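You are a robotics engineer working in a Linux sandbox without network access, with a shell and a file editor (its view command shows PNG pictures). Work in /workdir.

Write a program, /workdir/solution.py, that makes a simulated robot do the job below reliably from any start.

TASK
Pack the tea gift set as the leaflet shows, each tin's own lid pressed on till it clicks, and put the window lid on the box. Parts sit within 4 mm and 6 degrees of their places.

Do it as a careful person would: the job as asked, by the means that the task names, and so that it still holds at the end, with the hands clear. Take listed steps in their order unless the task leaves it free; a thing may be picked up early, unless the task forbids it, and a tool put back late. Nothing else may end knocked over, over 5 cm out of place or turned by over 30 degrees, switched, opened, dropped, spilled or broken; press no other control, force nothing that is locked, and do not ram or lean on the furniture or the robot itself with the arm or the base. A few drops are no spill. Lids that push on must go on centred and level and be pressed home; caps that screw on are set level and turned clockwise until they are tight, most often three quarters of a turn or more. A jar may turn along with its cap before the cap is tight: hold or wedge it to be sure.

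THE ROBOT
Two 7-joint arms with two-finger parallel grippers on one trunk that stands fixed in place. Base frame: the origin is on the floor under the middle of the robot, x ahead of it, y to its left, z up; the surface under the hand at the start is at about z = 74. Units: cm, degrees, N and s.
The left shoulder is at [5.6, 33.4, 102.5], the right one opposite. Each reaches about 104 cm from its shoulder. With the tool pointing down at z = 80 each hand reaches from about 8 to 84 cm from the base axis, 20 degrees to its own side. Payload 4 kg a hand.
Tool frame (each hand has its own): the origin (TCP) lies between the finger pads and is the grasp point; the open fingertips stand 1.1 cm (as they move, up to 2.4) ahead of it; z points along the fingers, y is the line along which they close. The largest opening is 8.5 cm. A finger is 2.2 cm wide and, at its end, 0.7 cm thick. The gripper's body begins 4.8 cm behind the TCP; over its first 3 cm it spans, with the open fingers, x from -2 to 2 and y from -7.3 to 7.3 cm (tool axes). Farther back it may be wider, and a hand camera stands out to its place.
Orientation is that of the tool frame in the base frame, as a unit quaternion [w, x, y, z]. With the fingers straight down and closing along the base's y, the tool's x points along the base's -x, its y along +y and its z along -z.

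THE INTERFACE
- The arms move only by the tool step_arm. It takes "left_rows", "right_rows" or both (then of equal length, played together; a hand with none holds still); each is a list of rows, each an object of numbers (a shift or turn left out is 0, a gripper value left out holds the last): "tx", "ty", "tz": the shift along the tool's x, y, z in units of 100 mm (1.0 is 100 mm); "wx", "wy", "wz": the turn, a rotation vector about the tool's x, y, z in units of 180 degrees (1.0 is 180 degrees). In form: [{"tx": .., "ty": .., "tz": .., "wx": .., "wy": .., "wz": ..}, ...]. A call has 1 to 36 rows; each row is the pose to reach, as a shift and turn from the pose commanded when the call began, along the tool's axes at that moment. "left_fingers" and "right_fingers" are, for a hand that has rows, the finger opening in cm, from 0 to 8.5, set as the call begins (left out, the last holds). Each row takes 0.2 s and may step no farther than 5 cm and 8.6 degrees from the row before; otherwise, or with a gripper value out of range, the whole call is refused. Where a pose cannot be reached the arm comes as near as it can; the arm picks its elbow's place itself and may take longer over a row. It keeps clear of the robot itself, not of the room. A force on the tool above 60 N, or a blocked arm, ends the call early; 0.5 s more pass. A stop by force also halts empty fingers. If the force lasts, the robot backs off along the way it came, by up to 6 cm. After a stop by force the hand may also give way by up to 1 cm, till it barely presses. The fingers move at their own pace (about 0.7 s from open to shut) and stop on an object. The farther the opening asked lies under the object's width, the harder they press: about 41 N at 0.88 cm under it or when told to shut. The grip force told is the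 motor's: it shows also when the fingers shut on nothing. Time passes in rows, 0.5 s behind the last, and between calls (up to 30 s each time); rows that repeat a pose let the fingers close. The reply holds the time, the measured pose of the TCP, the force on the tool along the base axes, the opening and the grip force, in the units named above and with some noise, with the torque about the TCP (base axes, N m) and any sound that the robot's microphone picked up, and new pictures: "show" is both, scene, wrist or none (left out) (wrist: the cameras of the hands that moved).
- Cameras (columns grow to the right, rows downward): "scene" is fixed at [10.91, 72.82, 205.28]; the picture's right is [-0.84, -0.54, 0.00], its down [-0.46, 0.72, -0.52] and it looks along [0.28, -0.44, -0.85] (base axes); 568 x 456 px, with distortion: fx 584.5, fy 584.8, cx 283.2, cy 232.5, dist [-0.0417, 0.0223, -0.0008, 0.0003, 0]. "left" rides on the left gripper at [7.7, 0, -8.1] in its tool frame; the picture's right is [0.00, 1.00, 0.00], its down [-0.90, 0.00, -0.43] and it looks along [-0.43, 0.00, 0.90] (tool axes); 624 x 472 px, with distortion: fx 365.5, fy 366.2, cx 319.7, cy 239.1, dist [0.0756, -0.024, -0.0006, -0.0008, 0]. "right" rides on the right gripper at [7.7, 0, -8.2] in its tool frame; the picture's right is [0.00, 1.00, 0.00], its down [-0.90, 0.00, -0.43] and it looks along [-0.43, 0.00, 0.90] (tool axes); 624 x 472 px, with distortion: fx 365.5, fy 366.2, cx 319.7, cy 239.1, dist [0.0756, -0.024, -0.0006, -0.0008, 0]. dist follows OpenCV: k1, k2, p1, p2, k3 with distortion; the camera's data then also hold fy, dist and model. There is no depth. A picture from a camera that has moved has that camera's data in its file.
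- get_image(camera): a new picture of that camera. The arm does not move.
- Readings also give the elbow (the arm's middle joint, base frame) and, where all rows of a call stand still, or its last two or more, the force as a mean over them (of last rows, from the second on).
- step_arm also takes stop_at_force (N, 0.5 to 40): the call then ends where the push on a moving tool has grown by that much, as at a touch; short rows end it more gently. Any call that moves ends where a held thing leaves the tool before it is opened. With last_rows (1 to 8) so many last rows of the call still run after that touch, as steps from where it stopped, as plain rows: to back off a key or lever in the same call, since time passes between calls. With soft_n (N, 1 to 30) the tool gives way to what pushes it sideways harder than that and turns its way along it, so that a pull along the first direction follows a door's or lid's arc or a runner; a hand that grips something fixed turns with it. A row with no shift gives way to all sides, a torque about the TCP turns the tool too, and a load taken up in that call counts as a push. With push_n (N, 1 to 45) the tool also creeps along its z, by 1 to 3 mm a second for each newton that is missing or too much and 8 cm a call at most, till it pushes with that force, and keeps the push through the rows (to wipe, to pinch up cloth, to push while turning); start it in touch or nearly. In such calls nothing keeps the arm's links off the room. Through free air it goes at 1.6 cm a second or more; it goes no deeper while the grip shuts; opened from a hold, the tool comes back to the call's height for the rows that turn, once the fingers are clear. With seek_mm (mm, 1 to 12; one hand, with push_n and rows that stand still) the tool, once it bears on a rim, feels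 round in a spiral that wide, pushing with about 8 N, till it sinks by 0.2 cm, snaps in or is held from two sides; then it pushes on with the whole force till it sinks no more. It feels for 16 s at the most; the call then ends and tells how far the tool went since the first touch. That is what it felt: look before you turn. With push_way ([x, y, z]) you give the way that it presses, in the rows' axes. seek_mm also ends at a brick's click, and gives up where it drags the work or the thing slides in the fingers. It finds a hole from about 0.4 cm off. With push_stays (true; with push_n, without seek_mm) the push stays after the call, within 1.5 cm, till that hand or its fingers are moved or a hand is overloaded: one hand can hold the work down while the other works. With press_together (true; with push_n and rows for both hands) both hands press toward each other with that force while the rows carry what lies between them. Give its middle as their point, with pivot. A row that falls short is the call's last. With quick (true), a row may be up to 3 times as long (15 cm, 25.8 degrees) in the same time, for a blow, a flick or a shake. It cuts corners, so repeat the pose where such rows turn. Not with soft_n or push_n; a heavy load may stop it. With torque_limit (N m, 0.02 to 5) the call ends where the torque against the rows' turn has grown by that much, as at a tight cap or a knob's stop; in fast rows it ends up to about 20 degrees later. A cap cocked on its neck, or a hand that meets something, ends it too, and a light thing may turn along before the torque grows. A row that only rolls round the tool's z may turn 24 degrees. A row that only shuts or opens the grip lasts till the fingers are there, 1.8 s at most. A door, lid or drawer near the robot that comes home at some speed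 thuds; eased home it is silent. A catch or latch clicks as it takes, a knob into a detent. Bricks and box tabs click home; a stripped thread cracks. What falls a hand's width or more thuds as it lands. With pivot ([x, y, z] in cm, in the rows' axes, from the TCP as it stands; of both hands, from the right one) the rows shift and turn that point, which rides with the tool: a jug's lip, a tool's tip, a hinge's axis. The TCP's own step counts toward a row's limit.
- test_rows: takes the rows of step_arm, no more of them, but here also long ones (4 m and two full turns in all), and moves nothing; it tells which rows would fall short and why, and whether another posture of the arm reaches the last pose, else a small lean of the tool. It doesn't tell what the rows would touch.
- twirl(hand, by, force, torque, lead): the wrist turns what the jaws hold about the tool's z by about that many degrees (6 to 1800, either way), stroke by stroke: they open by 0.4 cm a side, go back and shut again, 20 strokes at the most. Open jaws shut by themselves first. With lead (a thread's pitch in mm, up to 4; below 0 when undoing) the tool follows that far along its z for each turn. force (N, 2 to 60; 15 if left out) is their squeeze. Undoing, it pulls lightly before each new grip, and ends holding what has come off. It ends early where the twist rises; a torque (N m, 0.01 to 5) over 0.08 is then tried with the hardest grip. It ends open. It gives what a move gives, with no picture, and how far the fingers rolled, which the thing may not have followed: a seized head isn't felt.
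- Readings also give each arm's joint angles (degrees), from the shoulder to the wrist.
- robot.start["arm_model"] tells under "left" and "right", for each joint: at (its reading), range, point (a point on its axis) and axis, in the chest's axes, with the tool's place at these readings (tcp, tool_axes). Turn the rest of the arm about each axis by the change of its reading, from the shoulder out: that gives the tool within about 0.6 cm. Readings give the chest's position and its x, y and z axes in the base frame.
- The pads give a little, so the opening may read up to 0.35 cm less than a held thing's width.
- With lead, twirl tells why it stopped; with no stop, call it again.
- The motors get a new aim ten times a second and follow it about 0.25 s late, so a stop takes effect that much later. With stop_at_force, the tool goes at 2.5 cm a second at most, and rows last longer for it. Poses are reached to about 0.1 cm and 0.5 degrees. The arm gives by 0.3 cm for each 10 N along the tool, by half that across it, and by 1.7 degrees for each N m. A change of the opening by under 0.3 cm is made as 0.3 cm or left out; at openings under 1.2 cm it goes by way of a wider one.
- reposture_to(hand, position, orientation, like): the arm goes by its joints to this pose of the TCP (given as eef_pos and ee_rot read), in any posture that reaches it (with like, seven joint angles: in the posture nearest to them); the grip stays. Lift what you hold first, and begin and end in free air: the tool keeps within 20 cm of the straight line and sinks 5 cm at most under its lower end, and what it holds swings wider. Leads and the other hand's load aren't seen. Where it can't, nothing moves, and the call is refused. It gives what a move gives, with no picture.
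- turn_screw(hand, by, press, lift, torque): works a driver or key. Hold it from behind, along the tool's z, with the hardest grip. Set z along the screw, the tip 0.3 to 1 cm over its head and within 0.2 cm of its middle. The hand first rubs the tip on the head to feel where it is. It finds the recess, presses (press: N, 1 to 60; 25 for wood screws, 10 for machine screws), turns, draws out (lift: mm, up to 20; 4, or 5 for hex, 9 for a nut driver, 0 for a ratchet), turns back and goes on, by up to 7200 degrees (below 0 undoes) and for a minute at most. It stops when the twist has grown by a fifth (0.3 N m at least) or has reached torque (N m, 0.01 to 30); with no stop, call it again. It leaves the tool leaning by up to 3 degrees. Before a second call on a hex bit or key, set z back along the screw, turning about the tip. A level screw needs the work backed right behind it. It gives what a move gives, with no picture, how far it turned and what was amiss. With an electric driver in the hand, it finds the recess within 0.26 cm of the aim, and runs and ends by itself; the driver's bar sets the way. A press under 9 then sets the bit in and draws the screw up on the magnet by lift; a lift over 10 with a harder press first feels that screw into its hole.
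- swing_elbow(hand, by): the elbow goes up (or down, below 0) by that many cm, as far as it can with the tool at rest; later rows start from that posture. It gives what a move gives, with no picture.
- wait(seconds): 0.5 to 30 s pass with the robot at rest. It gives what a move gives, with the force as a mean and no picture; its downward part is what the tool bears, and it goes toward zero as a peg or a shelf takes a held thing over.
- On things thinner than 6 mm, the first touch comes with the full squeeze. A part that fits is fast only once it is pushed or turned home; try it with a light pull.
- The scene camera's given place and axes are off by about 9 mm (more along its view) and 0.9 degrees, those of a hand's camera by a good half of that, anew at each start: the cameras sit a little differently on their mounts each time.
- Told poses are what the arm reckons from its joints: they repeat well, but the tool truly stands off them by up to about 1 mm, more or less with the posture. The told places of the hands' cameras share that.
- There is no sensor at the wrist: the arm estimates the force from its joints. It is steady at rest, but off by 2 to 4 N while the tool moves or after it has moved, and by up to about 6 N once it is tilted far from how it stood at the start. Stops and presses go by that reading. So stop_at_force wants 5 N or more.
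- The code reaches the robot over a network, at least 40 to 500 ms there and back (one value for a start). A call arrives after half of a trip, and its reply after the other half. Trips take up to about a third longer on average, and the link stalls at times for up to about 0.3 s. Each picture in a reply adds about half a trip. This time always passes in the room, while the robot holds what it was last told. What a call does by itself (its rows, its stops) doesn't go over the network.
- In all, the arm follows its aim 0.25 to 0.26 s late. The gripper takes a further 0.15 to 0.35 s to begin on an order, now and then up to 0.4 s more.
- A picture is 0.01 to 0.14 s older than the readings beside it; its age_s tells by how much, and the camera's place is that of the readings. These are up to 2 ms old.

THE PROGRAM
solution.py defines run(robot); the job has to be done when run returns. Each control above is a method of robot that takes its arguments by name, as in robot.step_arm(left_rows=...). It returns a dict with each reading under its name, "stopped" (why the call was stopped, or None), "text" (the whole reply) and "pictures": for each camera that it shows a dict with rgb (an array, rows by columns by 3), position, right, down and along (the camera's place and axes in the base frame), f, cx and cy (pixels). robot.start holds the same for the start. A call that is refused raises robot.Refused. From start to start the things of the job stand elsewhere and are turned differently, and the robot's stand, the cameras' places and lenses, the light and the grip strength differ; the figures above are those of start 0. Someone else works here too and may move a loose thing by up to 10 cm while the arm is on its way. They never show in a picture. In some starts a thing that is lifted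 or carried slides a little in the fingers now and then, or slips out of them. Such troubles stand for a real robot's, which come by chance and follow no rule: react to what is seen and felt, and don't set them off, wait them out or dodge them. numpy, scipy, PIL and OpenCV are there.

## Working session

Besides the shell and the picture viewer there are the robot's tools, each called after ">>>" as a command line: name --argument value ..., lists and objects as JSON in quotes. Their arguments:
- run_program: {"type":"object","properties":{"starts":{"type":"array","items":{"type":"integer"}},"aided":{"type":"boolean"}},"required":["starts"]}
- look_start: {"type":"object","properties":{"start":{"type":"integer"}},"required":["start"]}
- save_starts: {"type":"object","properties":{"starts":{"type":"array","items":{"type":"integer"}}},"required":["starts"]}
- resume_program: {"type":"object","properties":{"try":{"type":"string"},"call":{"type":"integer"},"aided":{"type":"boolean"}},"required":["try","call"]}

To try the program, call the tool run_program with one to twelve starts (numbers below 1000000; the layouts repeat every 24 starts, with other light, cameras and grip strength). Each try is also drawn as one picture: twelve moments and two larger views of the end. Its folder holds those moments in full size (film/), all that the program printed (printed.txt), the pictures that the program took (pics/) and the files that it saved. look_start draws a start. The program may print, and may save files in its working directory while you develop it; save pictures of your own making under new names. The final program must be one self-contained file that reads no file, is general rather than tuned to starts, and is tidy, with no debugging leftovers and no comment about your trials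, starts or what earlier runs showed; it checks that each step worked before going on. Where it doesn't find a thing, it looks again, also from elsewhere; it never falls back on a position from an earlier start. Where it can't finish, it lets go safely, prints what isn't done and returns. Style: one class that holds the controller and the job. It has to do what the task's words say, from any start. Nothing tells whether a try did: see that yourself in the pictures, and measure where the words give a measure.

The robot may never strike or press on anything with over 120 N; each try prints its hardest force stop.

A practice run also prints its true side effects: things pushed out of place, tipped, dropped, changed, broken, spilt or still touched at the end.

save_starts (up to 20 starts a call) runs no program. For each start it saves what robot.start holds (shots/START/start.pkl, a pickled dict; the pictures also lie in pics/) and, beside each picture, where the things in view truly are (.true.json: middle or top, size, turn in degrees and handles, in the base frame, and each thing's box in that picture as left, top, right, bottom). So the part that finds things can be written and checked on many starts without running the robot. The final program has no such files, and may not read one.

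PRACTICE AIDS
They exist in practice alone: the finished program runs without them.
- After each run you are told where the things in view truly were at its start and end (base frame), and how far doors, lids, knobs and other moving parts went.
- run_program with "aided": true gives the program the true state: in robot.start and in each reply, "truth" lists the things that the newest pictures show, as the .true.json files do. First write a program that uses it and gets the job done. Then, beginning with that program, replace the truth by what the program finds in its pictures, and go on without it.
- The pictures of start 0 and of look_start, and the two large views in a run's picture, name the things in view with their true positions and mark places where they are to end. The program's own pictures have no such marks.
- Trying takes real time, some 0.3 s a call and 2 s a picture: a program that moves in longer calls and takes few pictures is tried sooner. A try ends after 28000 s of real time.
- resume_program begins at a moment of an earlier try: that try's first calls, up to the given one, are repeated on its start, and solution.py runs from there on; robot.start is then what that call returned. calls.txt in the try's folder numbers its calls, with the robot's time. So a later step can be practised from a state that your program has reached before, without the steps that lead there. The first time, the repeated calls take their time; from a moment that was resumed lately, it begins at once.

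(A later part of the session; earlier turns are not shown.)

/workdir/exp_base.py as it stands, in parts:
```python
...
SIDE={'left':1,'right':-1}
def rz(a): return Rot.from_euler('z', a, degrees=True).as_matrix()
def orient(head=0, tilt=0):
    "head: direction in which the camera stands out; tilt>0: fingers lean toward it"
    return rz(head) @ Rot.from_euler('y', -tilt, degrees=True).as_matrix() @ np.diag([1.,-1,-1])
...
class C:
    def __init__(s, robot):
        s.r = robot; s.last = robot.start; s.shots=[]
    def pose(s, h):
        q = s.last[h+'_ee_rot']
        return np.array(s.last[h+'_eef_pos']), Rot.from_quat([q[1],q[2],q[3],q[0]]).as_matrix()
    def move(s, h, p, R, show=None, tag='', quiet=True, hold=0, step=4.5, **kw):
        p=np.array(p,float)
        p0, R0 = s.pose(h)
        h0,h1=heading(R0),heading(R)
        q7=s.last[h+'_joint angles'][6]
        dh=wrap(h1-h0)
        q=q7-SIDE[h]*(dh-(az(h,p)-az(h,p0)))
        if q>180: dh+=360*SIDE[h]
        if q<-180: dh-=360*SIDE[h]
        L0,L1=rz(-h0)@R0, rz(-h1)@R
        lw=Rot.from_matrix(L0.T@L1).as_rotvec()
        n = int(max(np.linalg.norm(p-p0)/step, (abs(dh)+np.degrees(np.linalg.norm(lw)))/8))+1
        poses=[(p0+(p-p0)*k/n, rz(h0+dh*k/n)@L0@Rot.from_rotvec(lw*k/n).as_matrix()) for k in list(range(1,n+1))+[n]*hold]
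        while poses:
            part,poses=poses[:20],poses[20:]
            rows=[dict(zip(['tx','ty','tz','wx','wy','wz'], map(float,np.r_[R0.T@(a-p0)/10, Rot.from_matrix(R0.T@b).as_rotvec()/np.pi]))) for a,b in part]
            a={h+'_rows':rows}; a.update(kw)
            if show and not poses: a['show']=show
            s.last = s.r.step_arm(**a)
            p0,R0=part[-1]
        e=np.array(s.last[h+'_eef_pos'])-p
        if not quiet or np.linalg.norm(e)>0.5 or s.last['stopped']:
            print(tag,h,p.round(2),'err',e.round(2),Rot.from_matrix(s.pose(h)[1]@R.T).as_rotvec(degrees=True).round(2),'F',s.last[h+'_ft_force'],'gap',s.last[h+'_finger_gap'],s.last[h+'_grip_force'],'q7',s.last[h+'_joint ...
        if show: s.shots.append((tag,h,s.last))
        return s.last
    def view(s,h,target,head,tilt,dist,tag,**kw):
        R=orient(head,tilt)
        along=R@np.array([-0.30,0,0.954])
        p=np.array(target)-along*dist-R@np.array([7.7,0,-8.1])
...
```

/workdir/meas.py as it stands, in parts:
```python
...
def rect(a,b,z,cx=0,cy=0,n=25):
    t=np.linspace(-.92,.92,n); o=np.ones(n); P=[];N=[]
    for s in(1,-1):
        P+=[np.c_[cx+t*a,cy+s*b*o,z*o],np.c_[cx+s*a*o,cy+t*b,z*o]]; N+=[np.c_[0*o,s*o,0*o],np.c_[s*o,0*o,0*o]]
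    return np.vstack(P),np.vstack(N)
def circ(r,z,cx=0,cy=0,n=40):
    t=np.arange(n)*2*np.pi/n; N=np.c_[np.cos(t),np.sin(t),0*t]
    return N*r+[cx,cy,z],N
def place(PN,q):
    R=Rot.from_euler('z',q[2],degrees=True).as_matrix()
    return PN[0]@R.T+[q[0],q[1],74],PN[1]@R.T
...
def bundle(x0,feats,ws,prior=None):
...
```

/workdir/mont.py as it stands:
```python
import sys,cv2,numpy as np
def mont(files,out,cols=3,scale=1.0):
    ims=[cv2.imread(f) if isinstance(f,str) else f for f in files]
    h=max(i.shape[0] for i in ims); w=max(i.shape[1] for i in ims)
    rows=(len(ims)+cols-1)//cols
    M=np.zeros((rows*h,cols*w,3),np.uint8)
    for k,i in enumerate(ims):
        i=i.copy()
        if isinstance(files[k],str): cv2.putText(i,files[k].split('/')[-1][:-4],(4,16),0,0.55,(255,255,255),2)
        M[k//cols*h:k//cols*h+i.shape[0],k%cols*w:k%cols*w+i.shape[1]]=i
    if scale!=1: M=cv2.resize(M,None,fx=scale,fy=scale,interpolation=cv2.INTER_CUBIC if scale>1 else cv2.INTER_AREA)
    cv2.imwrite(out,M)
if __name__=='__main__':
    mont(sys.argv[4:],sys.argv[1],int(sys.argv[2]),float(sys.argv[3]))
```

View /workdir/view/a.png

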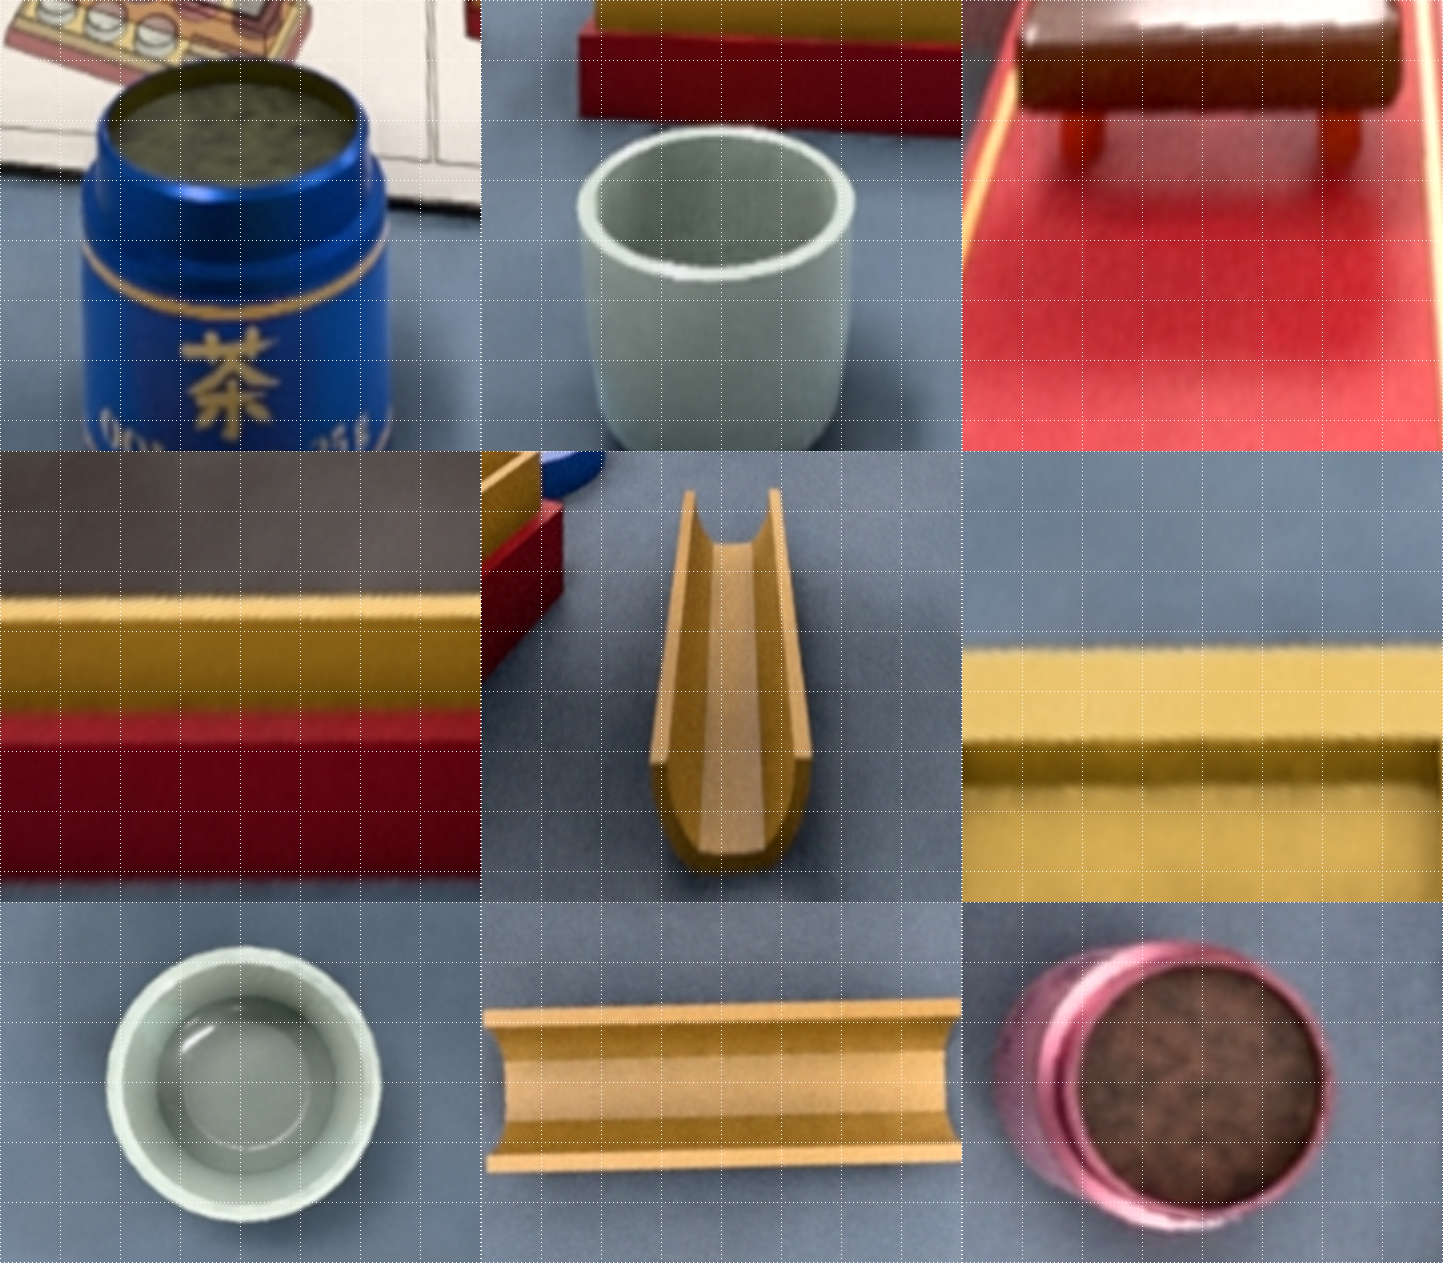

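```bash
cd /workdir; cat > /tmp/b.py <<'E'
import sys; sys.path.insert(0,'/workdir')
import meas
from meas import *
G=(0.3,1,-0.3); GG=(0,1,0); RED=(1,-.5,-.5)
d0=pickle.load(open('/tmp/d.pkl','rb'))
op=meas.proj
def proj2(p,cal,P):
    u=op(p,cal,P); c=np.array([p['cx'],p['cy']])
    return (u-c)*(1+cal[6]*FS)+c
meas.proj=proj2
for FS in (0,0.01):
    names={k:list(v) for k,v in d0.items()}; names['cl']+=[0]; names['cr']+=[0]; names['blue']=[56.5,-18]; names['rimz']=[4]
    names['cl'][3:6]=[0.2,0.3,0.3];names['cr'][3:6]=[-.25,.7,.5]; names['box'][2]=-89;names['foam'][2]=-163;names['cov'][2]=173
    def unpack(x):
        d={};k=0
        for n,v in names.items(): d[n]=x[k:k+len(v)];k+=len(v)
        return d
    def feats(x):
        d=unpack(x)
        F=[(i,d['cl'],*place(rect(*d['rim'],d['rimz'][0]),d['box']),G,0,.32) for i in list(range(0,7))+[13,17,18,27]]
        F+=[(i,d['cl'],*place(rect(13.6,6.7,2.4),d['foam']),G,1,.3) for i in range(7,13)]
        F+=[(i,d['cr'],*place(rect(*d['rim'],d['rimz'][0]),d['box']),G,0,.32) for i in list(range(34,39))+[46,50,51,55]]
        F+=[(i,d['cr'],*place(rect(4.7,6.2,d['covz'][0],8.5*s),d['cov']),(0,1,-.6),0,.24) for i in range(39,46) for s in (1,-1)]
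        F+=[(i,d['cl'],*place(circ(d['cup'][2],3.8),[*d['cup'][:2],0]),GG,0,.26) for i in (23,24,25,26,27)]
        F+=[(i,d['cl'],*place(circ(d['lid'][2],1.3),[*d['lid'][:2],0]),(0,3,-3),0,.2) for i in (18,19,20,22)]
        F+=[(i,d['cl' if i<30 else 'cr'],*place(circ(d['lid'][2],1.3),[*d['blue'],0]),(1,0,-.5),0,.2) for i in (0,2,3,5,34,36,37,46,50,51)]
        return F
    x=bundle(sum(names.values(),[]),feats,[.8,.5,.3,.2])
    d=unpack(x); print(d)
    if FS==0: pickle.dump(d,open('/tmp/d2.pkl','wb'))
E
time python3 /tmp/b.py
```

```text
med res [0.205 0.393 0.455 0.257 0.161 0.337 1.236 0.029 0.261 0.179 0.457 0.146 0.27  0.197 0.216 0.235 0.791 0.285 0.151 0.493 0.364 0.187 0.468 0.52 ]
{'cl': array([-0.23 ,  0.276,  0.655,  0.22 ,  0.319,  0.278, -0.   ]), 'cr': array([-0.158, -0.075,  0.989, -0.363,  0.481,  0.191,  0.   ]), 'box': array([ 58.461,   1.589, -88.523]), 'foam': array([  54.063,   47.6  , -163.063]), 'rim': array([13.849,  6.956]), 'cov': array([ 57.971, -45.893, 173.45 ]), 'covz': array([3.965]), 'cup': array([40.542, 10.044,  2.145]), 'lid': array([53.701, 23.177,  1.631]), 'blue': array([ 56.475, -17.965]), 'rimz': array([3.953])}
med res [0.161 0.389 0.45  0.281 0.141 0.318 1.151 0.012 0.299 0.244 0.479 0.117 0.263 0.21  0.022 0.26  0.903 0.262 0.195 0.471 0.33  0.199 0.443 0.471]
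{'cl': array([-0.238,  0.277,  0.558,  0.22 ,  0.33 ,  0.28 ,  0.366]), 'cr': array([-0.157, -0.112,  0.757, -0.424,  0.476,  0.198,  0.848]), 'box': array([ 58.461,   1.591, -88.526]), 'foam': array([  54.062,   47.6  , -163.058]), 'rim': array([13.847,  6.954]), 'cov': array([ 57.969, -45.893, 173.436]), 'covz': array([3.947]), 'cup': array([40.54 , 10.04 ,  2.148]), 'lid': array([53.698, 23.174,  1.631]), 'blue': array([ 56.476, -17.954]), 'rimz': array([3.947])}
real	0m14.024s
user	0m16.633s
sys	0m0.235s
```

```bash
cd /workdir; python3 - <<'E'
s=open('exp_base.py').read()
s=s.replace("s.shots=[]\n","s.shots=[]; s.cmd={h:s.pose(h) for h in SIDE}\n")
s=s.replace("p0, R0 = s.pose(h)\n","p0, R0 = s.cmd[h]; pa=p0\n")
s=s.replace("        e=np.array(s.last[h+'_eef_pos'])-p\n","""        e=np.array(s.last[h+'_eef_pos'])-p
        s.cmd[h]=(p,R)
        if s.last['stopped'] and 'stop_at_force' in kw:
            u=(p-pa)/np.linalg.norm(p-pa); s.cmd[h]=(p+u*(e@u),R)
        elif s.last['stopped'] or 'push_n' in kw or 'soft_n' in kw: s.cmd[h]=(p+e,R)
        extra={k:v for k,v in s.last.items() if k not in s.r.start and 'joints allow' not in k and k!='truth'}
        if extra: print('   EXTRA',extra)
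""")
s=s.replace("s.last['stopped'],s.last['time'])","(s.last['stopped'] or '')[:150],s.last['time'])")
open('exp_base.py','w').write(s)
E
cat exp_base.py - > solution.py <<'E'
def tip(g): return np.interp(g,[0,1.2,3,5,6.5,8.5],[2.38,2.41,2.35,2.1,1.75,1.08])
def run(robot):
    c=C(robot)
    def m(h,p,R,**k): return c.move(h,p,R,quiet=False,**k)
    def at(q,l): return np.array(q[:2])+(rz(q[2])@np.r_[l,0])[:2]
    foam=(54.063,47.6,-163.06); box=(58.461,1.589,-88.52)
    c.move('right',[45,-40,105],orient(90))
    g=at(foam,(-.97,-.21)); hd=np.degrees(np.arctan2(4.5,6.6))
    R=orient(foam[2]+hd)
    m('left',[*g,82],R,left_fingers=6.3)
    m('left',[*g,77],R,step=1.5)
    m('left',[*g,77],R,left_fingers=3.2,hold=3)
    m('left',[*g,85],R,step=2,show='both',tag='foamheld')
    g=at(box,(-.97,-.21)); R=orient(box[2]+hd)
    m('left',[*g,85],R,step=3)
    m('left',[*g,82],R,step=1.5,show='both',tag='foamover')
    for k in range(3): m('left',[*g,82],R)
    m('left',[*g,76.8],R,step=.3,stop_at_force=6,show='wrist')
    m('left',c.cmd['left'][0],R,left_fingers=5.5,hold=2)
    m('left',[*g,92],R,show='wrist')
    for (x,y),l,h,zt,w,hd in [((72.5,11),(-3.3,3.2),'left',3.4,5,-135),((40.54,10.04),(-4.6,-3.4),'left',2.7,4.5,-135),((71.4,-11.7),(3.3,3.2),'right',3.4,5,135),((46.2,-12.4),(8.8,-3.4),'right',1.0,2.65,114)]:
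        if h=='right': c.move('left',[45,35,100],orient(-135))
        R=orient(hd); z=74+zt+tip(w); F=h+'_fingers'
        m(h,[x,y,86],R,**{F:w+2})
        m(h,[x,y,z],R,step=2)
        m(h,[x,y,z],R,hold=2,**{F:w-.4})
        m(h,[x,y,z+7],R,step=2,show='wrist',tag='held')
        g=at(box,l)
        if w<3: R=orient(box[2]+180)
        m(h,[*g,z+7],R,step=3)
        m(h,[*g,z+3.3],R,step=2,hold=1,show='wrist',tag='over')
        m(h,[*g,z-.2],R,step=.3,stop_at_force=6,show='wrist')
        m(h,c.cmd[h][0],R,hold=2,**{F:w+.5})
        m(h,[*g,88],R,show='wrist')
    h='right';F=h+'_fingers';x,y=56.475,-17.965; R=orient(135); z=74.25+tip(5)
    m(h,[x,y,86],R,**{F:7})
    m(h,[x,y,z],R,step=2)
    m(h,[x,y,z],R,hold=2,**{F:4.1})
    m(h,[x,y,z+8],R,step=2,show='wrist',tag='held')
    g=at(box,(-3.3,3.2))
    m(h,[*(g-5*R[:2,0]),z+8],R,step=3,show='wrist',tag='over')
    m(h,[*g,z+6.2],R,step=2,hold=1)
    m(h,[*g,z+4],R,step=.2,stop_at_force=6,show='wrist')
    for f in (10,20,30,40):
        r=m(h,c.cmd[h][0],R,hold=4,push_n=f)
    print(r['text'])
    m(h,c.cmd[h][0],R,hold=2,show='wrist',**{F:5.5})
    m(h,[*g,88],R,show='both')
    pickle.dump(c.shots,open('shots.pkl','wb'))
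E
```

```text
(no output)
```

>>> run_program --starts '[4]' --aided true

```text
start 4: the program ran to its end; ended at 124 s after 64 calls; force stops 0; side effects: none; picture: runs/006_start4/film.png
truly, at the start (base frame, cm): tea set box middle [58.5, 1.6, 76.0], turned -89.0 degrees; foam insert middle [54.0, 47.6, 75.2], turned -163.0 degrees; jasmine tea tin middle [62.7, -25.9, 76.6], turned 149.0 degrees; oolong tea tin middle [72.5, 11.0, 76.6], turned 99.0 degrees; rose tea tin middle [71.4, -11.7, 76.6], turned 34.0 degrees; smoked tea tin middle [75.6, 32.4, 76.6], turned 170.0 degrees; tasting cup middle [72.2, 19.9, 75.9], turned -149.0 degrees; tasting cup middle [49.4, -28.7, 75.9], turned 123.0 degrees; tasting cup middle [40.6, 10.0, 75.9], turned -138.0 degrees; bamboo scoop middle [46.2, -12.4, 74.9], turned -67.0 degrees; window lid middle [58.0, -45.8, 77.2], turned 173.0 degrees; jasmine tin lid middle [37.0, 29.5, 74.6], turned -92.0 degrees; oolong tin lid middle [56.5, -18.0, 74.6], turned 4.0 degrees; rose tin lid middle [53.7, 23.2, 74.6], turned -116.0 degrees; smoked tin lid middle [71.3, -27.0, 74.6], turned 139.0 degrees
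truly, at the end (base frame, cm): tea set box middle [58.6, 1.7, 76.0], turned -88.0 degrees; foam insert middle [58.6, 1.7, 75.6], turned -88.0 degrees; jasmine tea tin middle [62.7, -25.9, 76.6], turned 149.0 degrees; oolong tea tin middle [61.6, 5.0, 77.0], turned 100.0 degrees; rose tea tin middle [61.7, -1.6, 77.0], turned 34.0 degrees; smoked tea tin middle [75.6, 32.4, 76.6], turned 170.0 degrees; tasting cup middle [72.2, 19.9, 75.9], turned -149.0 degrees; tasting cup middle [54.9, 6.2, 76.3], turned -136.0 degrees; bamboo scoop middle [55.3, -7.2, 76.9], turned -89.0 degrees; window lid middle [58.0, -45.8, 77.2], turned 173.0 degrees; jasmine tin lid middle [37.0, 29.5, 74.6], turned -92.0 degrees; oolong tin lid middle [61.7, 5.1, 79.4], turned 3.0 degrees; rose tin lid middle [53.7, 23.2, 74.6], turned -116.0 degrees; smoked tin lid middle [71.3, -27.0, 74.6], turned 139.0 degrees; leaflet middle [88.1, 0.9, 87.3], turned -91.0 degrees
.6, 2.9, 0.2] gap 5.0 21.4 q7 85.1  111.2
   EXTRA {'stopped in row 11 (right hand)': "the force on the tool changed by as much as was asked; the commanded pose now lies on the row's line, as far along as the tool got"}
 right [61.57  4.97 80.35] err [-0.1   0.08  0.81] [0.   0.   0.08] F [3.6, 2.6, 1.7] gap 5.0 21.3 q7 84.8 stopped in row 11 (right hand): the force on the tool changed by as much as was asked; the commanded pose now lies on the row's line, as far along as  114.1
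   EXTRA {'left_mean force': [0.06, 0.6, 0.26], 'right_mean force': [1.77, 1.63, 8.18]}
 right [61.57  4.97 81.16] err [-0.05  0.09  0.  ] [ 0.11 -0.04  0.08] F [1.5, 1.8, 10.3] gap 5.0 21.8 q7 84.8  115.7
   EXTRA {'left_mean force': [0.04, 0.61, 0.27], 'right_mean force': [0.32, 1.04, 15.84]}
 right [61.52  5.06 81.16] err [ 0.1   0.04 -0.33] [ 0.08 -0.41 -0.03] F [0.0, 0.9, 17.2] gap 5.0 21.2 q7 84.6  117.2
   EXTRA {'left_mean force': [0.06, 0.59, 0.27], 'right_mean force': [-1.73, -0.53, 25.67]}
 right [61.62  5.1  80.83] err [ 0.03  0.05 -0.33] [-0.03 -0.36 -0.03] F [-1.9, -0.9, 28.9] gap 5.0 21.7 q7 84.6  118.8
   EXTRA {'left_mean force': [0.07, 0.58, 0.28], 'right_mean force': [-4.22, -2.38, 37.01]}
 right [61.65  5.15 80.5 ] err [ 0.06  0.04 -0.05] [-0.3  -0.12 -0.03] F [-4.2, -2.4, 39.3] gap 5.0 21.4 q7 84.9  120.3
time: 120.3
left_eef_pos: [45.08, 35.06, 100.03]
left_ee_rot: [0.0, -0.383, 0.924, -0.001]
left_ft_force: [0.0, 0.6, 0.3]
left_mean force: [0.07, 0.58, 0.28]
left_ft_torque: [-0.03, -0.04, 0.04]
left_finger_gap: 5.0
left_grip_force: 0.1
left_joint angles: [-12.5, 14.8, -11.7, 98.6, 3.2, 67.0, 134.9]
left_elbow: [16.2, 35.8, 143.21]
right_eef_pos: [61.71, 5.19, 80.45]
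right_ee_rot: [0.002, 0.383, 0.924, -0.002]
right_ft_force: [-4.2, -2.4, 39.3]
right_mean force: [-4.22, -2.38, 37.01]
right_ft_torque: [-1.17, 0.93, 0.29]
right_finger_gap: 5.0
right_grip_force: 21.4
right_joint angles: [22.8, 69.0, -40.5, 43.1, 38.8, 77.3, 84.9]
right_elbow: [42.3, -18.53, 117.98]
right joints allow a turn about the tool's z of: [290.0, -100.0]
chest position: [-0.09, -0.01, 102.47]
chest axes: [[1.0, 0.0, 0.0009], [0.0, 1.0, 0.0002], [-0.0009, -0.0002, 1.0]]
   EXTRA {'left_mean force': [0.17, -0.27, -0.76], 'right_mean force': [2.5, 2.39, 1.95]}
 right [61.71  5.19 80.45] err [ 0.06 -0.02  0.07] [-0.51 -0.04 -0.03] F [2.6, 2.2, 1.4] gap 5.48 0.1 q7 85.1  122.8
 right [61.57  4.97 88.  ] err [-0.25 -0.21 -3.12] [ 0.11 -0.04  0.44] F [2.3, 1.7, -0.4] gap 5.48 0.0 q7 86.1  123.8
```

```bash
cd /workdir; grep -v '^left_\|^right_\|^chest' runs/006_start4/printed.txt | sed 's/  */ /g; s/the force on the tool changed by as much as was asked.*//' | cut -c1-200 | head -60
```

```text
 left [54.93 48.08 82. ] err [-0.06 0.14 0.03] [0.1 0.05 0.06] F [-0.1, -0.2, -1.4] gap 6.32 0.0 q7 135.6 5.5
 left [54.93 48.08 77. ] err [-0.03 0.05 0.01] [0. 0. 0.06] F [0.6, -0.2, 0.0] gap 6.32 0.1 q7 135.4 6.8
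 EXTRA {'left_mean force': [0.59, -0.02, 0.21], 'right_mean force': [2.15, 1.52, -0.55]}
 left [54.93 48.08 77. ] err [-0.03 0.07 0.03] [ 0. 0. -0.04] F [0.7, 0.1, 0.0] gap 3.32 3.7 q7 135.4 8.8
foamheld left [54.93 48.08 85. ] err [-0.04 0.05 0.06] [ 0. 0. -0.04] F [0.3, -0.1, -1.7] gap 3.24 2.4 q7 136.7 10.3
 left [58.23 2.55 85. ] err [0.02 0.08 0.02] [ 0.05 0.1 -0.02] F [0.2, -0.9, -1.1] gap 3.16 1.0 q7 28.0 14.2
foamover left [58.23 2.55 82. ] err [-0.02 0.04 -0.07] [-0.1 0.05 -0.02] F [0.0, -0.3, 0.7] gap 3.16 0.7 q7 28.3 15.3
 EXTRA {'left_mean force': [0.06, -0.17, 0.73], 'right_mean force': [2.13, 1.2, -0.19]}
 left [58.23 2.55 82. ] err [-0.01 0.03 -0.02] [-0.1 0.05 -0.02] F [0.1, -0.1, 0.6] gap 3.16 0.9 q7 28.3 16.2
 EXTRA {'left_mean force': [0.08, -0.14, 0.72], 'right_mean force': [2.13, 1.2, -0.16]}
 left [58.23 2.55 82. ] err [-0.01 0.03 -0.03] [-0.1 0.05 -0.02] F [0.1, -0.1, 0.7] gap 3.2 1.8 q7 28.3 17.0
 EXTRA {'left_mean force': [0.08, -0.15, 0.72], 'right_mean force': [2.13, 1.2, -0.15]}
 left [58.23 2.55 82. ] err [-0.01 0.04 -0.03] [-0.05 0.15 -0.02] F [0.1, -0.1, 0.8] gap 3.2 1.5 q7 28.3 17.7
 EXTRA {'stopped in row 14 (left hand)': 'the held thing left the tool; the commanded pose is now the measured one'}
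 left [58.23 2.55 76.8 ] err [0.02 0.08 1.43] [-0.05 0.15 -0.02] F [-0.7, 0.0, -0.7] gap 3.2 1.3 q7 28.5 stopped in row 14 (left hand): the held thing left the tool; the commanded pose is now the meas
 EXTRA {'left_mean force': [-0.64, 0.27, -0.51], 'right_mean force': [2.1, 1.23, -0.19]}
 left [58.23 2.55 78.23] err [ 0.03 0.08 -0.02] [-0.05 0.15 -0.02] F [-0.8, 0.3, -0.6] gap 5.48 0.2 q7 28.5 22.6
 left [58.23 2.55 92. ] err [ 0.03 0.11 -0.03] [-0.05 0.15 -0.02] F [0.3, 0.3, -1.2] gap 5.48 0.0 q7 27.2 23.9
 left [72.5 11. 86. ] err [0.04 0.09 0.01] [-0.04 0.11 -0.08] F [0.3, -0.7, -0.7] gap 7.0 0.1 q7 114.7 26.9
 left [72.5 11. 79.5] err [ 0.04 0.06 -0.09] [0.06 0.15 0.03] F [0.7, -0.6, -0.4] gap 7.0 0.0 q7 114.0 28.3
 EXTRA {'left_mean force': [0.34, -0.27, -0.67], 'right_mean force': [2.4, 0.08, -0.02]}
 left [72.5 11. 79.5] err [ 0.05 0.06 -0.05] [0.06 0.15 0.03] F [0.3, -0.2, -0.7] gap 4.92 6.0 q7 114.0 34.3
held left [72.5 11. 86.5] err [0.03 0.05 0.04] [ 0.06 0.15 -0.08] F [-0.1, -1.1, -1.0] gap 4.92 6.1 q7 114.6 35.6
 left [61.57 4.97 86.5 ] err [ 0.05 0.14 -0.01] [0.11 0.04 0.03] F [0.0, -0.2, -0.5] gap 4.92 5.9 q7 104.0 37.2
over left [61.57 4.97 82.8 ] err [ 0.09 0.1 -0.08] [0.06 0.15 0.03] F [0.3, -0.2, 0.1] gap 4.92 7.1 q7 103.7 38.4
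 EXTRA {'stopped in row 12 (left hand)': "
 left [61.57 4.97 79.3 ] err [-0.01 -0. 0.57] [-0.04 0.11 0.03] F [0.7, -0.3, 0.5] gap 4.92 20.4 q7 103.2 stopped in row 12 (left hand): 
 EXTRA {'left_mean force': [0.03, -0.7, 0.17], 'right_mean force': [1.66, 0.68, -0.66]}
 left [61.57 4.97 79.87] err [ 0.08 0.1 -0.01] [-0.04 0.11 0.03] F [-0.2, -0.7, 0.0] gap 5.52 0.1 q7 103.3 43.5
 left [61.57 4.97 88. ] err [0.03 0.07 0.01] [-0.04 0.11 0.03] F [0.4, 0.0, -1.0] gap 5.52 0.0 q7 103.7 44.4
 left [40.54 10.04 86. ] err [0.1 0.04 0. ] [-0.04 0.11 0.03] F [0.6, 0.0, -1.3] gap 6.52 0.1 q7 94.2 46.8
 left [40.54 10.04 78.86] err [0.08 0.07 0.01] [0.11 0.04 0.03] F [-0.6, -0.5, -0.5] gap 6.52 0.1 q7 91.6 48.3
 EXTRA {'left_mean force': [-0.44, -0.27, -0.43], 'right_mean force': [2.17, 1.72, -0.1]}
 left [40.54 10.04 78.86] err [ 0.09 0.06 -0. ] [0. 0. 0.03] F [-0.4, -0.1, -0.4] gap 4.36 4.1 q7 91.6 54.3
held left [40.54 10.04 85.86] err [0.09 0.1 0.03] [0. 0. 0.03] F [0.2, -0.1, -1.4] gap 4.36 3.7 q7 93.4 55.7
 left [54.94 6.1 85.86] err [0.04 0.13 0.06] [0. 0. 0.03] F [-0.1, -0.1, -0.9] gap 4.36 4.0 q7 100.0 58.0
over left [54.94 6.1 82.16] err [-0.02 0.06 0.04] [0. 0. 0.03] F [0.2, -0.1, -1.3] gap 4.36 4.4 q7 99.3 59.2
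 EXTRA {'stopped in row 12 (left hand)': "
 left [54.94 6.1 78.66] err [0.03 0.09 0.56] [-0.04 0.11 0.03] F [-0.3, 0.1, 0.7] gap 4.36 3.3 q7 98.8 stopped in row 12 (left hand): 
 EXTRA {'left_mean force': [-0.22, 0.11, 1.06], 'right_mean force': [1.84, 1.19, 0.33]}
 left [54.94 6.1 79.22] err [0.03 0.09 0.01] [-0.04 0.11 0.03] F [-0.1, 0.1, 1.2] gap 5.0 0.2 q7 98.8 63.7
 left [54.94 6.1 88. ] err [ 0.03 0.08 -0.03] [-0.04 0.11 0.03] F [-0.4, -0.8, -0.2] gap 5.0 0.1 q7 99.6 65.4
 right [ 71.4 -11.7 86. ] err [-0.03 0.12 0. ] [-0.11 0.04 0.33] F [0.8, 1.8, 1.3] gap 7.04 0.1 q7 104.8 71.0
 right [ 71.4 -11.7 79.5] err [-0.05 0.13 0. ] [-0.04 -0.11 0.18] F [2.0, 2.7, 1.2] gap 7.0 0.1 q7 102.2 72.4
 EXTRA {'left_mean force': [-0.07, -0.38, -0.83], 'right_mean force': [1.98, 2.34, 0.65]}
 right [ 71.4 -11.7 79.5] err [-0.04 0.13 0.03] [-0.04 -0.11 0.18] F [2.1, 2.2, 0.7] gap 4.92 5.5 q7 102.2 74.0
held right [ 71.4 -11.7 86.5] err [-0.03 0.09 0.01] [0. 0. 0.33] F [0.7, 0.5, 2.1] gap 4.92 5.2 q7 104.7 75.5
 right [61.75 -1.63 86.5 ] err [-0.03 0.01 -0.01] [-0.19 -0.17 0.23] F [2.9, 2.3, 0.1] gap 4.92 5.2 q7 86.1 77.1
over right [61.75 -1.63 82.8 ] err [-0.09 0.09 0. ] [0. 0. 0.33] F [2.5, 1.5, 0.6] gap 4.92 5.3 q7 85.2 78.3
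 EXTRA {'stopped in row 12 (right hand)': "
 right [61.75 -1.63 79.3 ] err [-0.15 0.07 0.57] [0. 0. 0.23] F [1.9, -0.7, 0.4] gap 4.92 5.2 q7 84.4 stopped in row 12 (right hand): 
 EXTRA {'left_mean force': [-0.08, -0.39, -0.75], 'right_mean force': [2.02, -0.58, 0.41]}
 right [61.75 -1.63 79.87] err [-0.15 0.07 0. ] [0. 0. 0.23] F [2.2, -0.7, 0.4] gap 5.48 0.0 q7 84.4 83.0
 right [61.75 -1.63 88. ] err [-0.11 0.07 0.06] [0. 0. 0.33] F [0.6, 2.4, -0.3] gap 5.48 0.2 q7 87.3 84.0
 EXTRA {'left_mean force': [0.02, -0.05, -0.42], 'right_mean force': [0.58, 2.76, 0.93]}
 right [ 46.2 -12.4 86. ] err [-0.01 0.03 0.02] [ 0.1 -0.06 0.08] F [2.1, 2.0, -0.8] gap 4.68 0.0 q7 57.1 87.1
 right [ 46.2 -12.4 77.36] err [-0.03 -0.04 -0. ] [ 0.1 -0.06 0.08] F [3.7, 0.9, 1.3] gap 4.68 0.1 q7 51.1 89.4
 EXTRA {'left_mean force': [0.12, 0.57, -0.01], 'right_mean force': [3.63, 0.92, 1.44]}
 right [ 46.2 -12.4 77.36] err [-0.02 -0.04 0.02] [ 0.1 -0.06 -0.01] F [3.6, 0.9, 1.4] gap 2.68 20.6 q7 51.2 91.6
held right [ 46.2 -12.4 84.36] err [-0.02 0. 0.05] [ 0.1 -0.06 -0.01] F [1.1, 1.1, -0.2] gap 2.68 20.3 q7 56.4 93.1
```

```bash
cd /workdir; grep -i 'click\|sound\|thud' runs/006_start4/printed.txt | head; grep -v '^left_\|^right_\|^chest\|EXTRA' runs/006_start4/printed.txt | sed 's/  */ /g; s/the force on the tool changed by as much as was asked.*//' | cut -c1-170 | sed -n 44,54p; cat > /tmp/a.py <<'E'
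import pickle,cv2,sys
sys.path.insert(0,'/workdir')
from mont import mont
S=pickle.load(open('runs/006_start4/shots.pkl','rb'))
print([(i,t) for i,(t,h,r) in enumerate(S) if t])
im=lambda i: S[i][2]['pictures'][S[i][1]]['rgb'][::-1,::-1,::-1].copy()
for i in (-3,-2,-1): print([(t['name'],t['centre'],t['tilt'],t['foot_top_z']) for t in S[i][2]['truth'] if 'oolong' in t['name'] or 'scoop' in t['name']])
mont([im(i) for i in (1,5,9,17,21,24)],'view/a.png',3,0.9)
E
python3 /tmp/a.py
```

```text
 right [55.29 -7.3 84.36] err [-0.06 0.04 -0. ] [-0.08 0.08 -0.02] F [1.6, 0.6, 0.5] gap 2.68 20.4 q7 42.6 94.5
over right [55.29 -7.3 80.66] err [-0.05 0.03 0.08] [-0.16 -0. 0.14] F [3.4, 1.4, 1.8] gap 2.68 21.2 q7 40.8 95.7
 right [55.29 -7.3 77.16] err [0. 0.03 2.04] [-0.08 0.08 0.14] F [2.8, 1.0, 2.5] gap 2.68 20.9 q7 40.4 stopped in row 8 (right hand): 
 right [55.29 -7.3 79.2 ] err [0.02 0.04 0.01] [-0.16 -0. 0.14] F [2.8, 1.0, 2.7] gap 3.16 0.1 q7 40.4 99.4
 right [55.29 -7.3 88. ] err [-0.07 0.04 0.06] [0. 0. 0.14] F [2.6, 2.4, 1.5] gap 3.12 0.0 q7 43.7 100.4
 right [ 56.48 -17.96 86. ] err [-0.02 0.02 0.01] [ 0.11 -0.04 0.33] F [3.2, 3.0, -1.4] gap 7.04 0.1 q7 90.1 102.2
 right [ 56.48 -17.96 76.35] err [-0.02 0.04 0.01] [-0.11 0.04 0.08] F [2.4, 1.5, -1.0] gap 7.04 0.0 q7 84.9 103.8
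 right [ 56.48 -17.96 76.35] err [-0.02 0.04 0.05] [-0.04 -0.11 0.08] F [2.7, 1.0, -1.0] gap 5.0 21.3 q7 84.9 106.0
held right [ 56.48 -17.96 84.35] err [-0.02 0.02 0.07] [0. 0. 0.08] F [2.1, 1.9, -1.1] gap 5.0 21.7 q7 89.0 107.6
over right [65.11 1.44 84.35] err [-0.06 0.07 -0.04] [-0.21 0.09 -0.03] F [1.2, 2.0, 0.6] gap 5.0 21.6 q7 91.3 109.8
 right [61.57 4.97 82.55] err [-0.08 0.04 0.06] [0. 0. 0.08] F [1.6, 2.9, 0.2] gap 5.0 21.4 q7 85.1 111.2
[(0, 'foamheld'), (1, 'foamover'), (4, 'held'), (5, 'over'), (8, 'held'), (9, 'over'), (12, 'held'), (13, 'over'), (16, 'held'), (17, 'over'), (20, 'held'), (21, 'over')]
[('oolong tea tin', [61.5, 5.0, 77.0], 0, [74.4, 79.6]), ('bamboo scoop', [55.2, -7.2, 76.9], 0, [76.0, 77.9]), ('oolong tin lid', [61.5, 5.0, 79.4], 0, [78.7, 80.0])]
[('oolong tea tin', [61.7, 5.1, 77.0], 0, [74.4, 79.6]), ('bamboo scoop', [55.3, -7.2, 76.9], 0, [76.0, 77.9]), ('oolong tin lid', [61.7, 5.1, 79.4], 0, [78.7, 80.0])]
[('oolong tea tin', [61.6, 5.0, 77.0], 0, [74.4, 79.6]), ('bamboo scoop', [55.3, -7.2, 76.9], 0, [76.0, 77.9]), ('oolong tin lid', [61.7, 5.1, 79.4], 0, [78.7, 80.0])]
```

View /workdir/view/a.png

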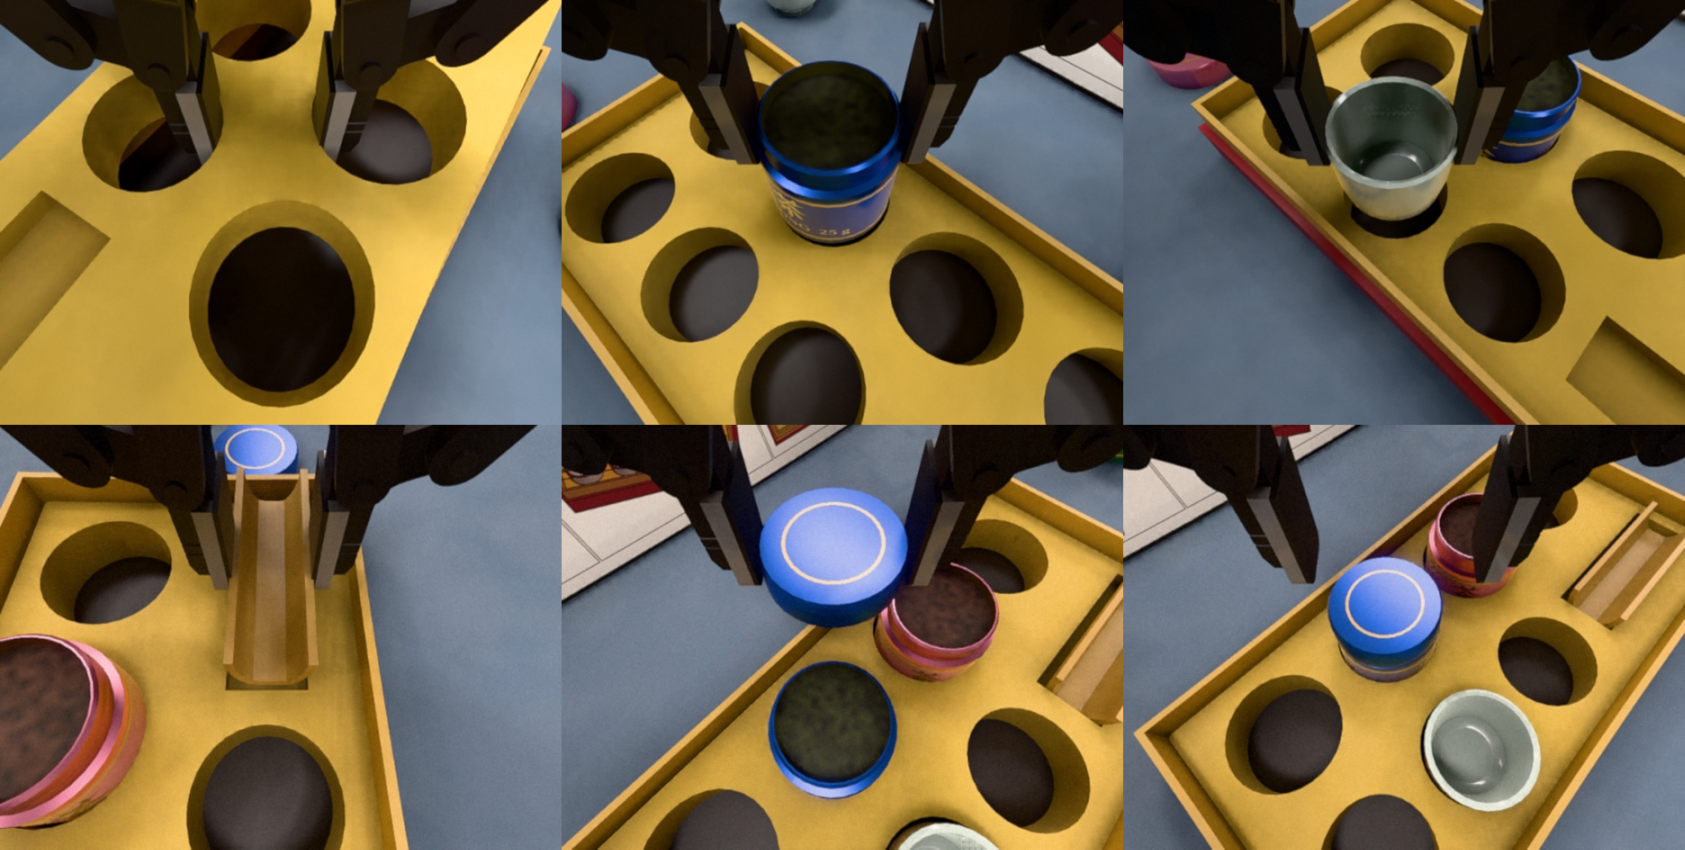

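```bash
cd /workdir; python3 - <<'E'
s=open('exp_base.py').read()
s=s.replace("and k!='truth'}","and k!='truth' and 'mean' not in k and 'stopped' not in k}")
s=s.replace("(s.last['stopped'] or '')[:150]","(s.last['stopped'] or '').replace('the force on the tool changed by as much as was asked; the commanded pose now lies on the row','FS')[28:190]")
open('exp_base.py','w').write(s)
E
cat exp_base.py - > solution.py <<'E'
def tip(g): return np.interp(g,[0,1.2,3,5,6.5,8.5],[2.38,2.41,2.35,2.1,1.75,1.08])
def run(robot):
    c=C(robot)
    def m(h,p,R,**k): return c.move(h,p,R,quiet=False,**k)
    def at(q,l): return np.array(q[:2])+(rz(q[2])@np.r_[l,0])[:2]
    def tr(r,*ns): print('  T',[(t['name'],t['centre'],t['yaw'],t['tilt'],t['foot_top_z']) for t in r['truth'] if any(n in t['name'] for n in ns)])
    box=(58.56,1.66,-88.4)
    h='right';F=h+'_fingers'; R=orient(135); g=at(box,(-3.3,3.2))
    m(h,[*g,86],R,**{F:2.0},hold=2)
    c.move(h,[*g,83],R,step=2)
    m(h,[*g,81.5],R,step=.2,stop_at_force=6)
    for f in (15,25,35,45):
        r=m(h,c.cmd[h][0],R,hold=4,push_n=f)
    for k in range(3): r=m(h,[*g,90],R,show='wrist' if k==2 else None)
    tr(r,'oolong')
    c.move(h,[45,-35,100],R)
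    h='left';F=h+'_fingers'; R=orient(-135); x,y=53.70,23.177; z=74.25+tip(5)
    c.move(h,[x,y,86],R,**{F:7})
    c.move(h,[x,y,z],R,step=2)
    m(h,[x,y,z],R,**{F:0})
    m(h,[x,y,z+8],R,step=2)
    g=at(box,(3.3,3.2))
    for off in (0.5,0.35,0.2,-.2,0):
        q=g+[off,0]
        c.move(h,[*q,z+6.5],R,step=2,hold=1)
        r=m(h,[*q,z+4],R,step=.2,stop_at_force=6,show='wrist'); tr(r,'rose')
    r=m(h,c.cmd[h][0],R,hold=8,push_n=40,show='wrist'); tr(r,'rose')
    m(h,c.cmd[h][0],R,**{F:5.6})
    for k in range(2): m(h,[*g,90],R)
    c.move(h,[45,35,100],R)
    h='right';F=h+'_fingers'; R=orient(173.45); x,y=57.971,-45.893; z=78.9+2.4
    c.move(h,[x,y,88],R,**{F:4})
    c.move(h,[x,y,z],R,step=2)
    m(h,[x,y,z],R,**{F:0})
    m(h,[x,y,z+8],R,step=2)
    R=orient(box[2]+180)
    m(h,[*box[:2],z+8],R,step=2,show='wrist')
    r=m(h,[*box[:2],z+1.5],R,step=.3,stop_at_force=6,show='wrist'); tr(r,'window','box')
    m(h,c.cmd[h][0],R,**{F:4})
    r=m(h,[*box[:2],100],R,show='both'); tr(r,'window','box','rose','oolong')
    pickle.dump(c.shots,open('shots.pkl','wb'))
E
```

```text
(no output)
```

>>> resume_program --try "runs/006_start4" --call 64 --aided true

```text
start 4: the program ran to its end; ended at 200 s after 40 calls; force stops 0; side effects: none; picture: runs/007_start4/film.png
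truly, at the start (base frame, cm): tea set box middle [58.5, 1.6, 76.0], turned -89.0 degrees; foam insert middle [54.0, 47.6, 75.2], turned -163.0 degrees; jasmine tea tin middle [62.7, -25.9, 76.6], turned 149.0 degrees; oolong tea tin middle [72.5, 11.0, 76.6], turned 99.0 degrees; rose tea tin middle [71.4, -11.7, 76.6], turned 34.0 degrees; smoked tea tin middle [75.6, 32.4, 76.6], turned 170.0 degrees; tasting cup middle [72.2, 19.9, 75.9], turned -149.0 degrees; tasting cup middle [49.4, -28.7, 75.9], turned 123.0 degrees; tasting cup middle [40.6, 10.0, 75.9], turned -138.0 degrees; bamboo scoop middle [46.2, -12.4, 74.9], turned -67.0 degrees; window lid middle [58.0, -45.8, 77.2], turned 173.0 degrees; jasmine tin lid middle [37.0, 29.5, 74.6], turned -92.0 degrees; oolong tin lid middle [56.5, -18.0, 74.6], turned 4.0 degrees; rose tin lid middle [53.7, 23.2, 74.6], turned -116.0 degrees; smoked tin lid middle [71.3, -27.0, 74.6], turned 139.0 degrees
truly, at the end (base frame, cm): tea set box middle [58.6, 1.6, 76.0], turned -88.0 degrees; foam insert middle [58.5, 1.5, 75.6], turned -88.0 degrees; jasmine tea tin middle [62.7, -25.9, 76.6], turned 149.0 degrees; oolong tea tin middle [61.5, 4.9, 77.0], turned 100.0 degrees; rose tea tin middle [61.8, -1.7, 77.0], turned 33.0 degrees; smoked tea tin middle [75.6, 32.4, 76.6], turned 170.0 degrees; tasting cup middle [72.2, 19.9, 75.9], turned -149.0 degrees; tasting cup middle [49.4, -28.7, 75.9], turned 123.0 degrees; tasting cup middle [54.9, 6.1, 76.3], turned -136.0 degrees; bamboo scoop middle [55.2, -7.3, 76.9], turned -89.0 degrees; window lid middle [58.5, 1.5, 79.6], turned 92.0 degrees; jasmine tin lid middle [37.0, 29.5, 74.6], turned -92.0 degrees; oolong tin lid middle [61.5, 4.9, 79.3],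 turned 4.0 degrees; rose tin lid middle [61.8, -1.7, 79.3], turned -121.0 degrees; smoked tin lid middle [71.3, -27.0, 74.6], turned 139.0 degrees; leaflet middle [88.1, 0.9, 87.3], turned -91.0 degrees
rr [-0.09 -0.    1.47] [-0.04  0.11  0.03] F [0.4, -0.4, 0.4] gap 5.0 20.4 q7 98.5 : FS's line, as far along as the tool got 164.6
  T [('rose tea tin', [61.9, -1.4, 77.0], 32.0, 0, [74.4, 79.6]), ('rose tin lid', [61.7, -1.4, 80.1], -119.0, 4, [79.3, 81.0])]
 left [61.85 -1.55 80.35] err [-0.03  0.01  0.74] [-0.04  0.11  0.03] F [0.8, -0.1, 1.7] gap 4.96 20.5 q7 98.6 ): FS's line, as far along as the tool got 168.8
  T [('rose tea tin', [61.8, -1.4, 77.0], 32.0, 0, [74.4, 79.6]), ('rose tin lid', [61.9, -1.4, 79.4], -120.0, 0, [78.7, 80.1])]
   EXTRA {'heard': 'snap'}
 left [61.85 -1.55 81.09] err [ 0.23 -0.14 -3.02] [-0.06 -0.15 -0.08] F [-2.8, 1.9, 25.3] gap 4.92 21.4 q7 98.5  171.2
  T [('rose tea tin', [62.1, -1.6, 77.0], 33.0, 0, [74.4, 79.6]), ('rose tin lid', [62.1, -1.6, 79.3], -120.0, 0, [78.6, 79.9])]
 left [62.08 -1.69 78.07] err [-0.03  0.    0.4 ] [-0.04  0.11 -0.18] F [0.8, 0.4, 2.9] gap 5.72 1.5 q7 98.5  173.6
 left [61.85 -1.55 90.  ] err [-0.35  0.17 -1.9 ] [-0.15  0.06 -0.18] F [-0.3, 0.4, -0.9] gap 5.64 0.1 q7 98.9  174.7
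 left [61.85 -1.55 90.  ] err [-0.32  0.13 -1.82] [-0.11 -0.04 -0.18] F [-0.4, 0.6, -0.5] gap 5.64 0.0 q7 98.8  175.5
 left [ 45.  35. 100.] err [-0.25  0.09 -1.85] [-0.11 -0.04 -0.08] F [0.4, -0.7, 0.4] gap 5.64 0.1 q7 134.6  178.8
 right [ 57.97 -45.89  81.3 ] err [-0.33  0.04 -0.02] [ 0.    0.   -0.22] F [1.7, 1.2, 1.1] gap 1.4 22.3 q7 154.0  183.2
 right [ 57.97 -45.89  89.3 ] err [-0.34  0.01 -0.03] [ 0.    0.   -0.33] F [1.6, 1.9, -0.7] gap 1.4 22.0 q7 158.0  184.8
 right [58.56  1.66 89.3 ] err [-0.08  0.01 -0.08] [ 0.16  0.   -0.3 ] F [2.9, 2.1, 0.6] gap 1.4 22.6 q7 45.7  190.8
 right [58.56  1.66 82.8 ] err [-0.01  0.13  1.12] [-0.32 -0.17 -0.14] F [2.7, 4.8, 4.0] gap 1.4 21.6 q7 44.5  196.3
  T [('tea set box', [58.6, 1.6, 76.0], -88.0, 0, [74.0, 78.0]), ('window lid', [58.5, 1.4, 79.9], 92.0, 1, [76.4, 83.4])]
 right [58.56  1.66 82.8 ] err [-0.01  0.12  1.11] [-0.32 -0.17 -0.14] F [2.1, 2.6, 1.6] gap 4.04 0.0 q7 44.5  198.5
 right [ 58.56   1.66 100.  ] err [-0.1  -0.04  0.9 ] [ 0.24 -0.08 -0.14] F [1.4, -0.3, 0.0] gap 4.04 0.1 q7 49.5  199.9
  T [('tea set box', [58.6, 1.6, 76.0], -88.0, 0, [74.0, 78.0]), ('oolong tea tin', [61.5, 4.9, 77.0], 100.0, 0, [74.4, 79.6]), ('rose tea tin', [61.8, -1.7, 77.0], 33.0, 0, [74.4, 79.6]), ('window lid', [58.5, 1.5, 79.6], 92.0, 0, [76.4, 82.9]), ('oolong tin lid', [61.5, 4.9, 79.3], 4.0, 0, [78.6, 79.9]), ('rose tin lid', [61.8, -1.7, 79.3], -121.0, 0, [78.6, 79.9])]
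```

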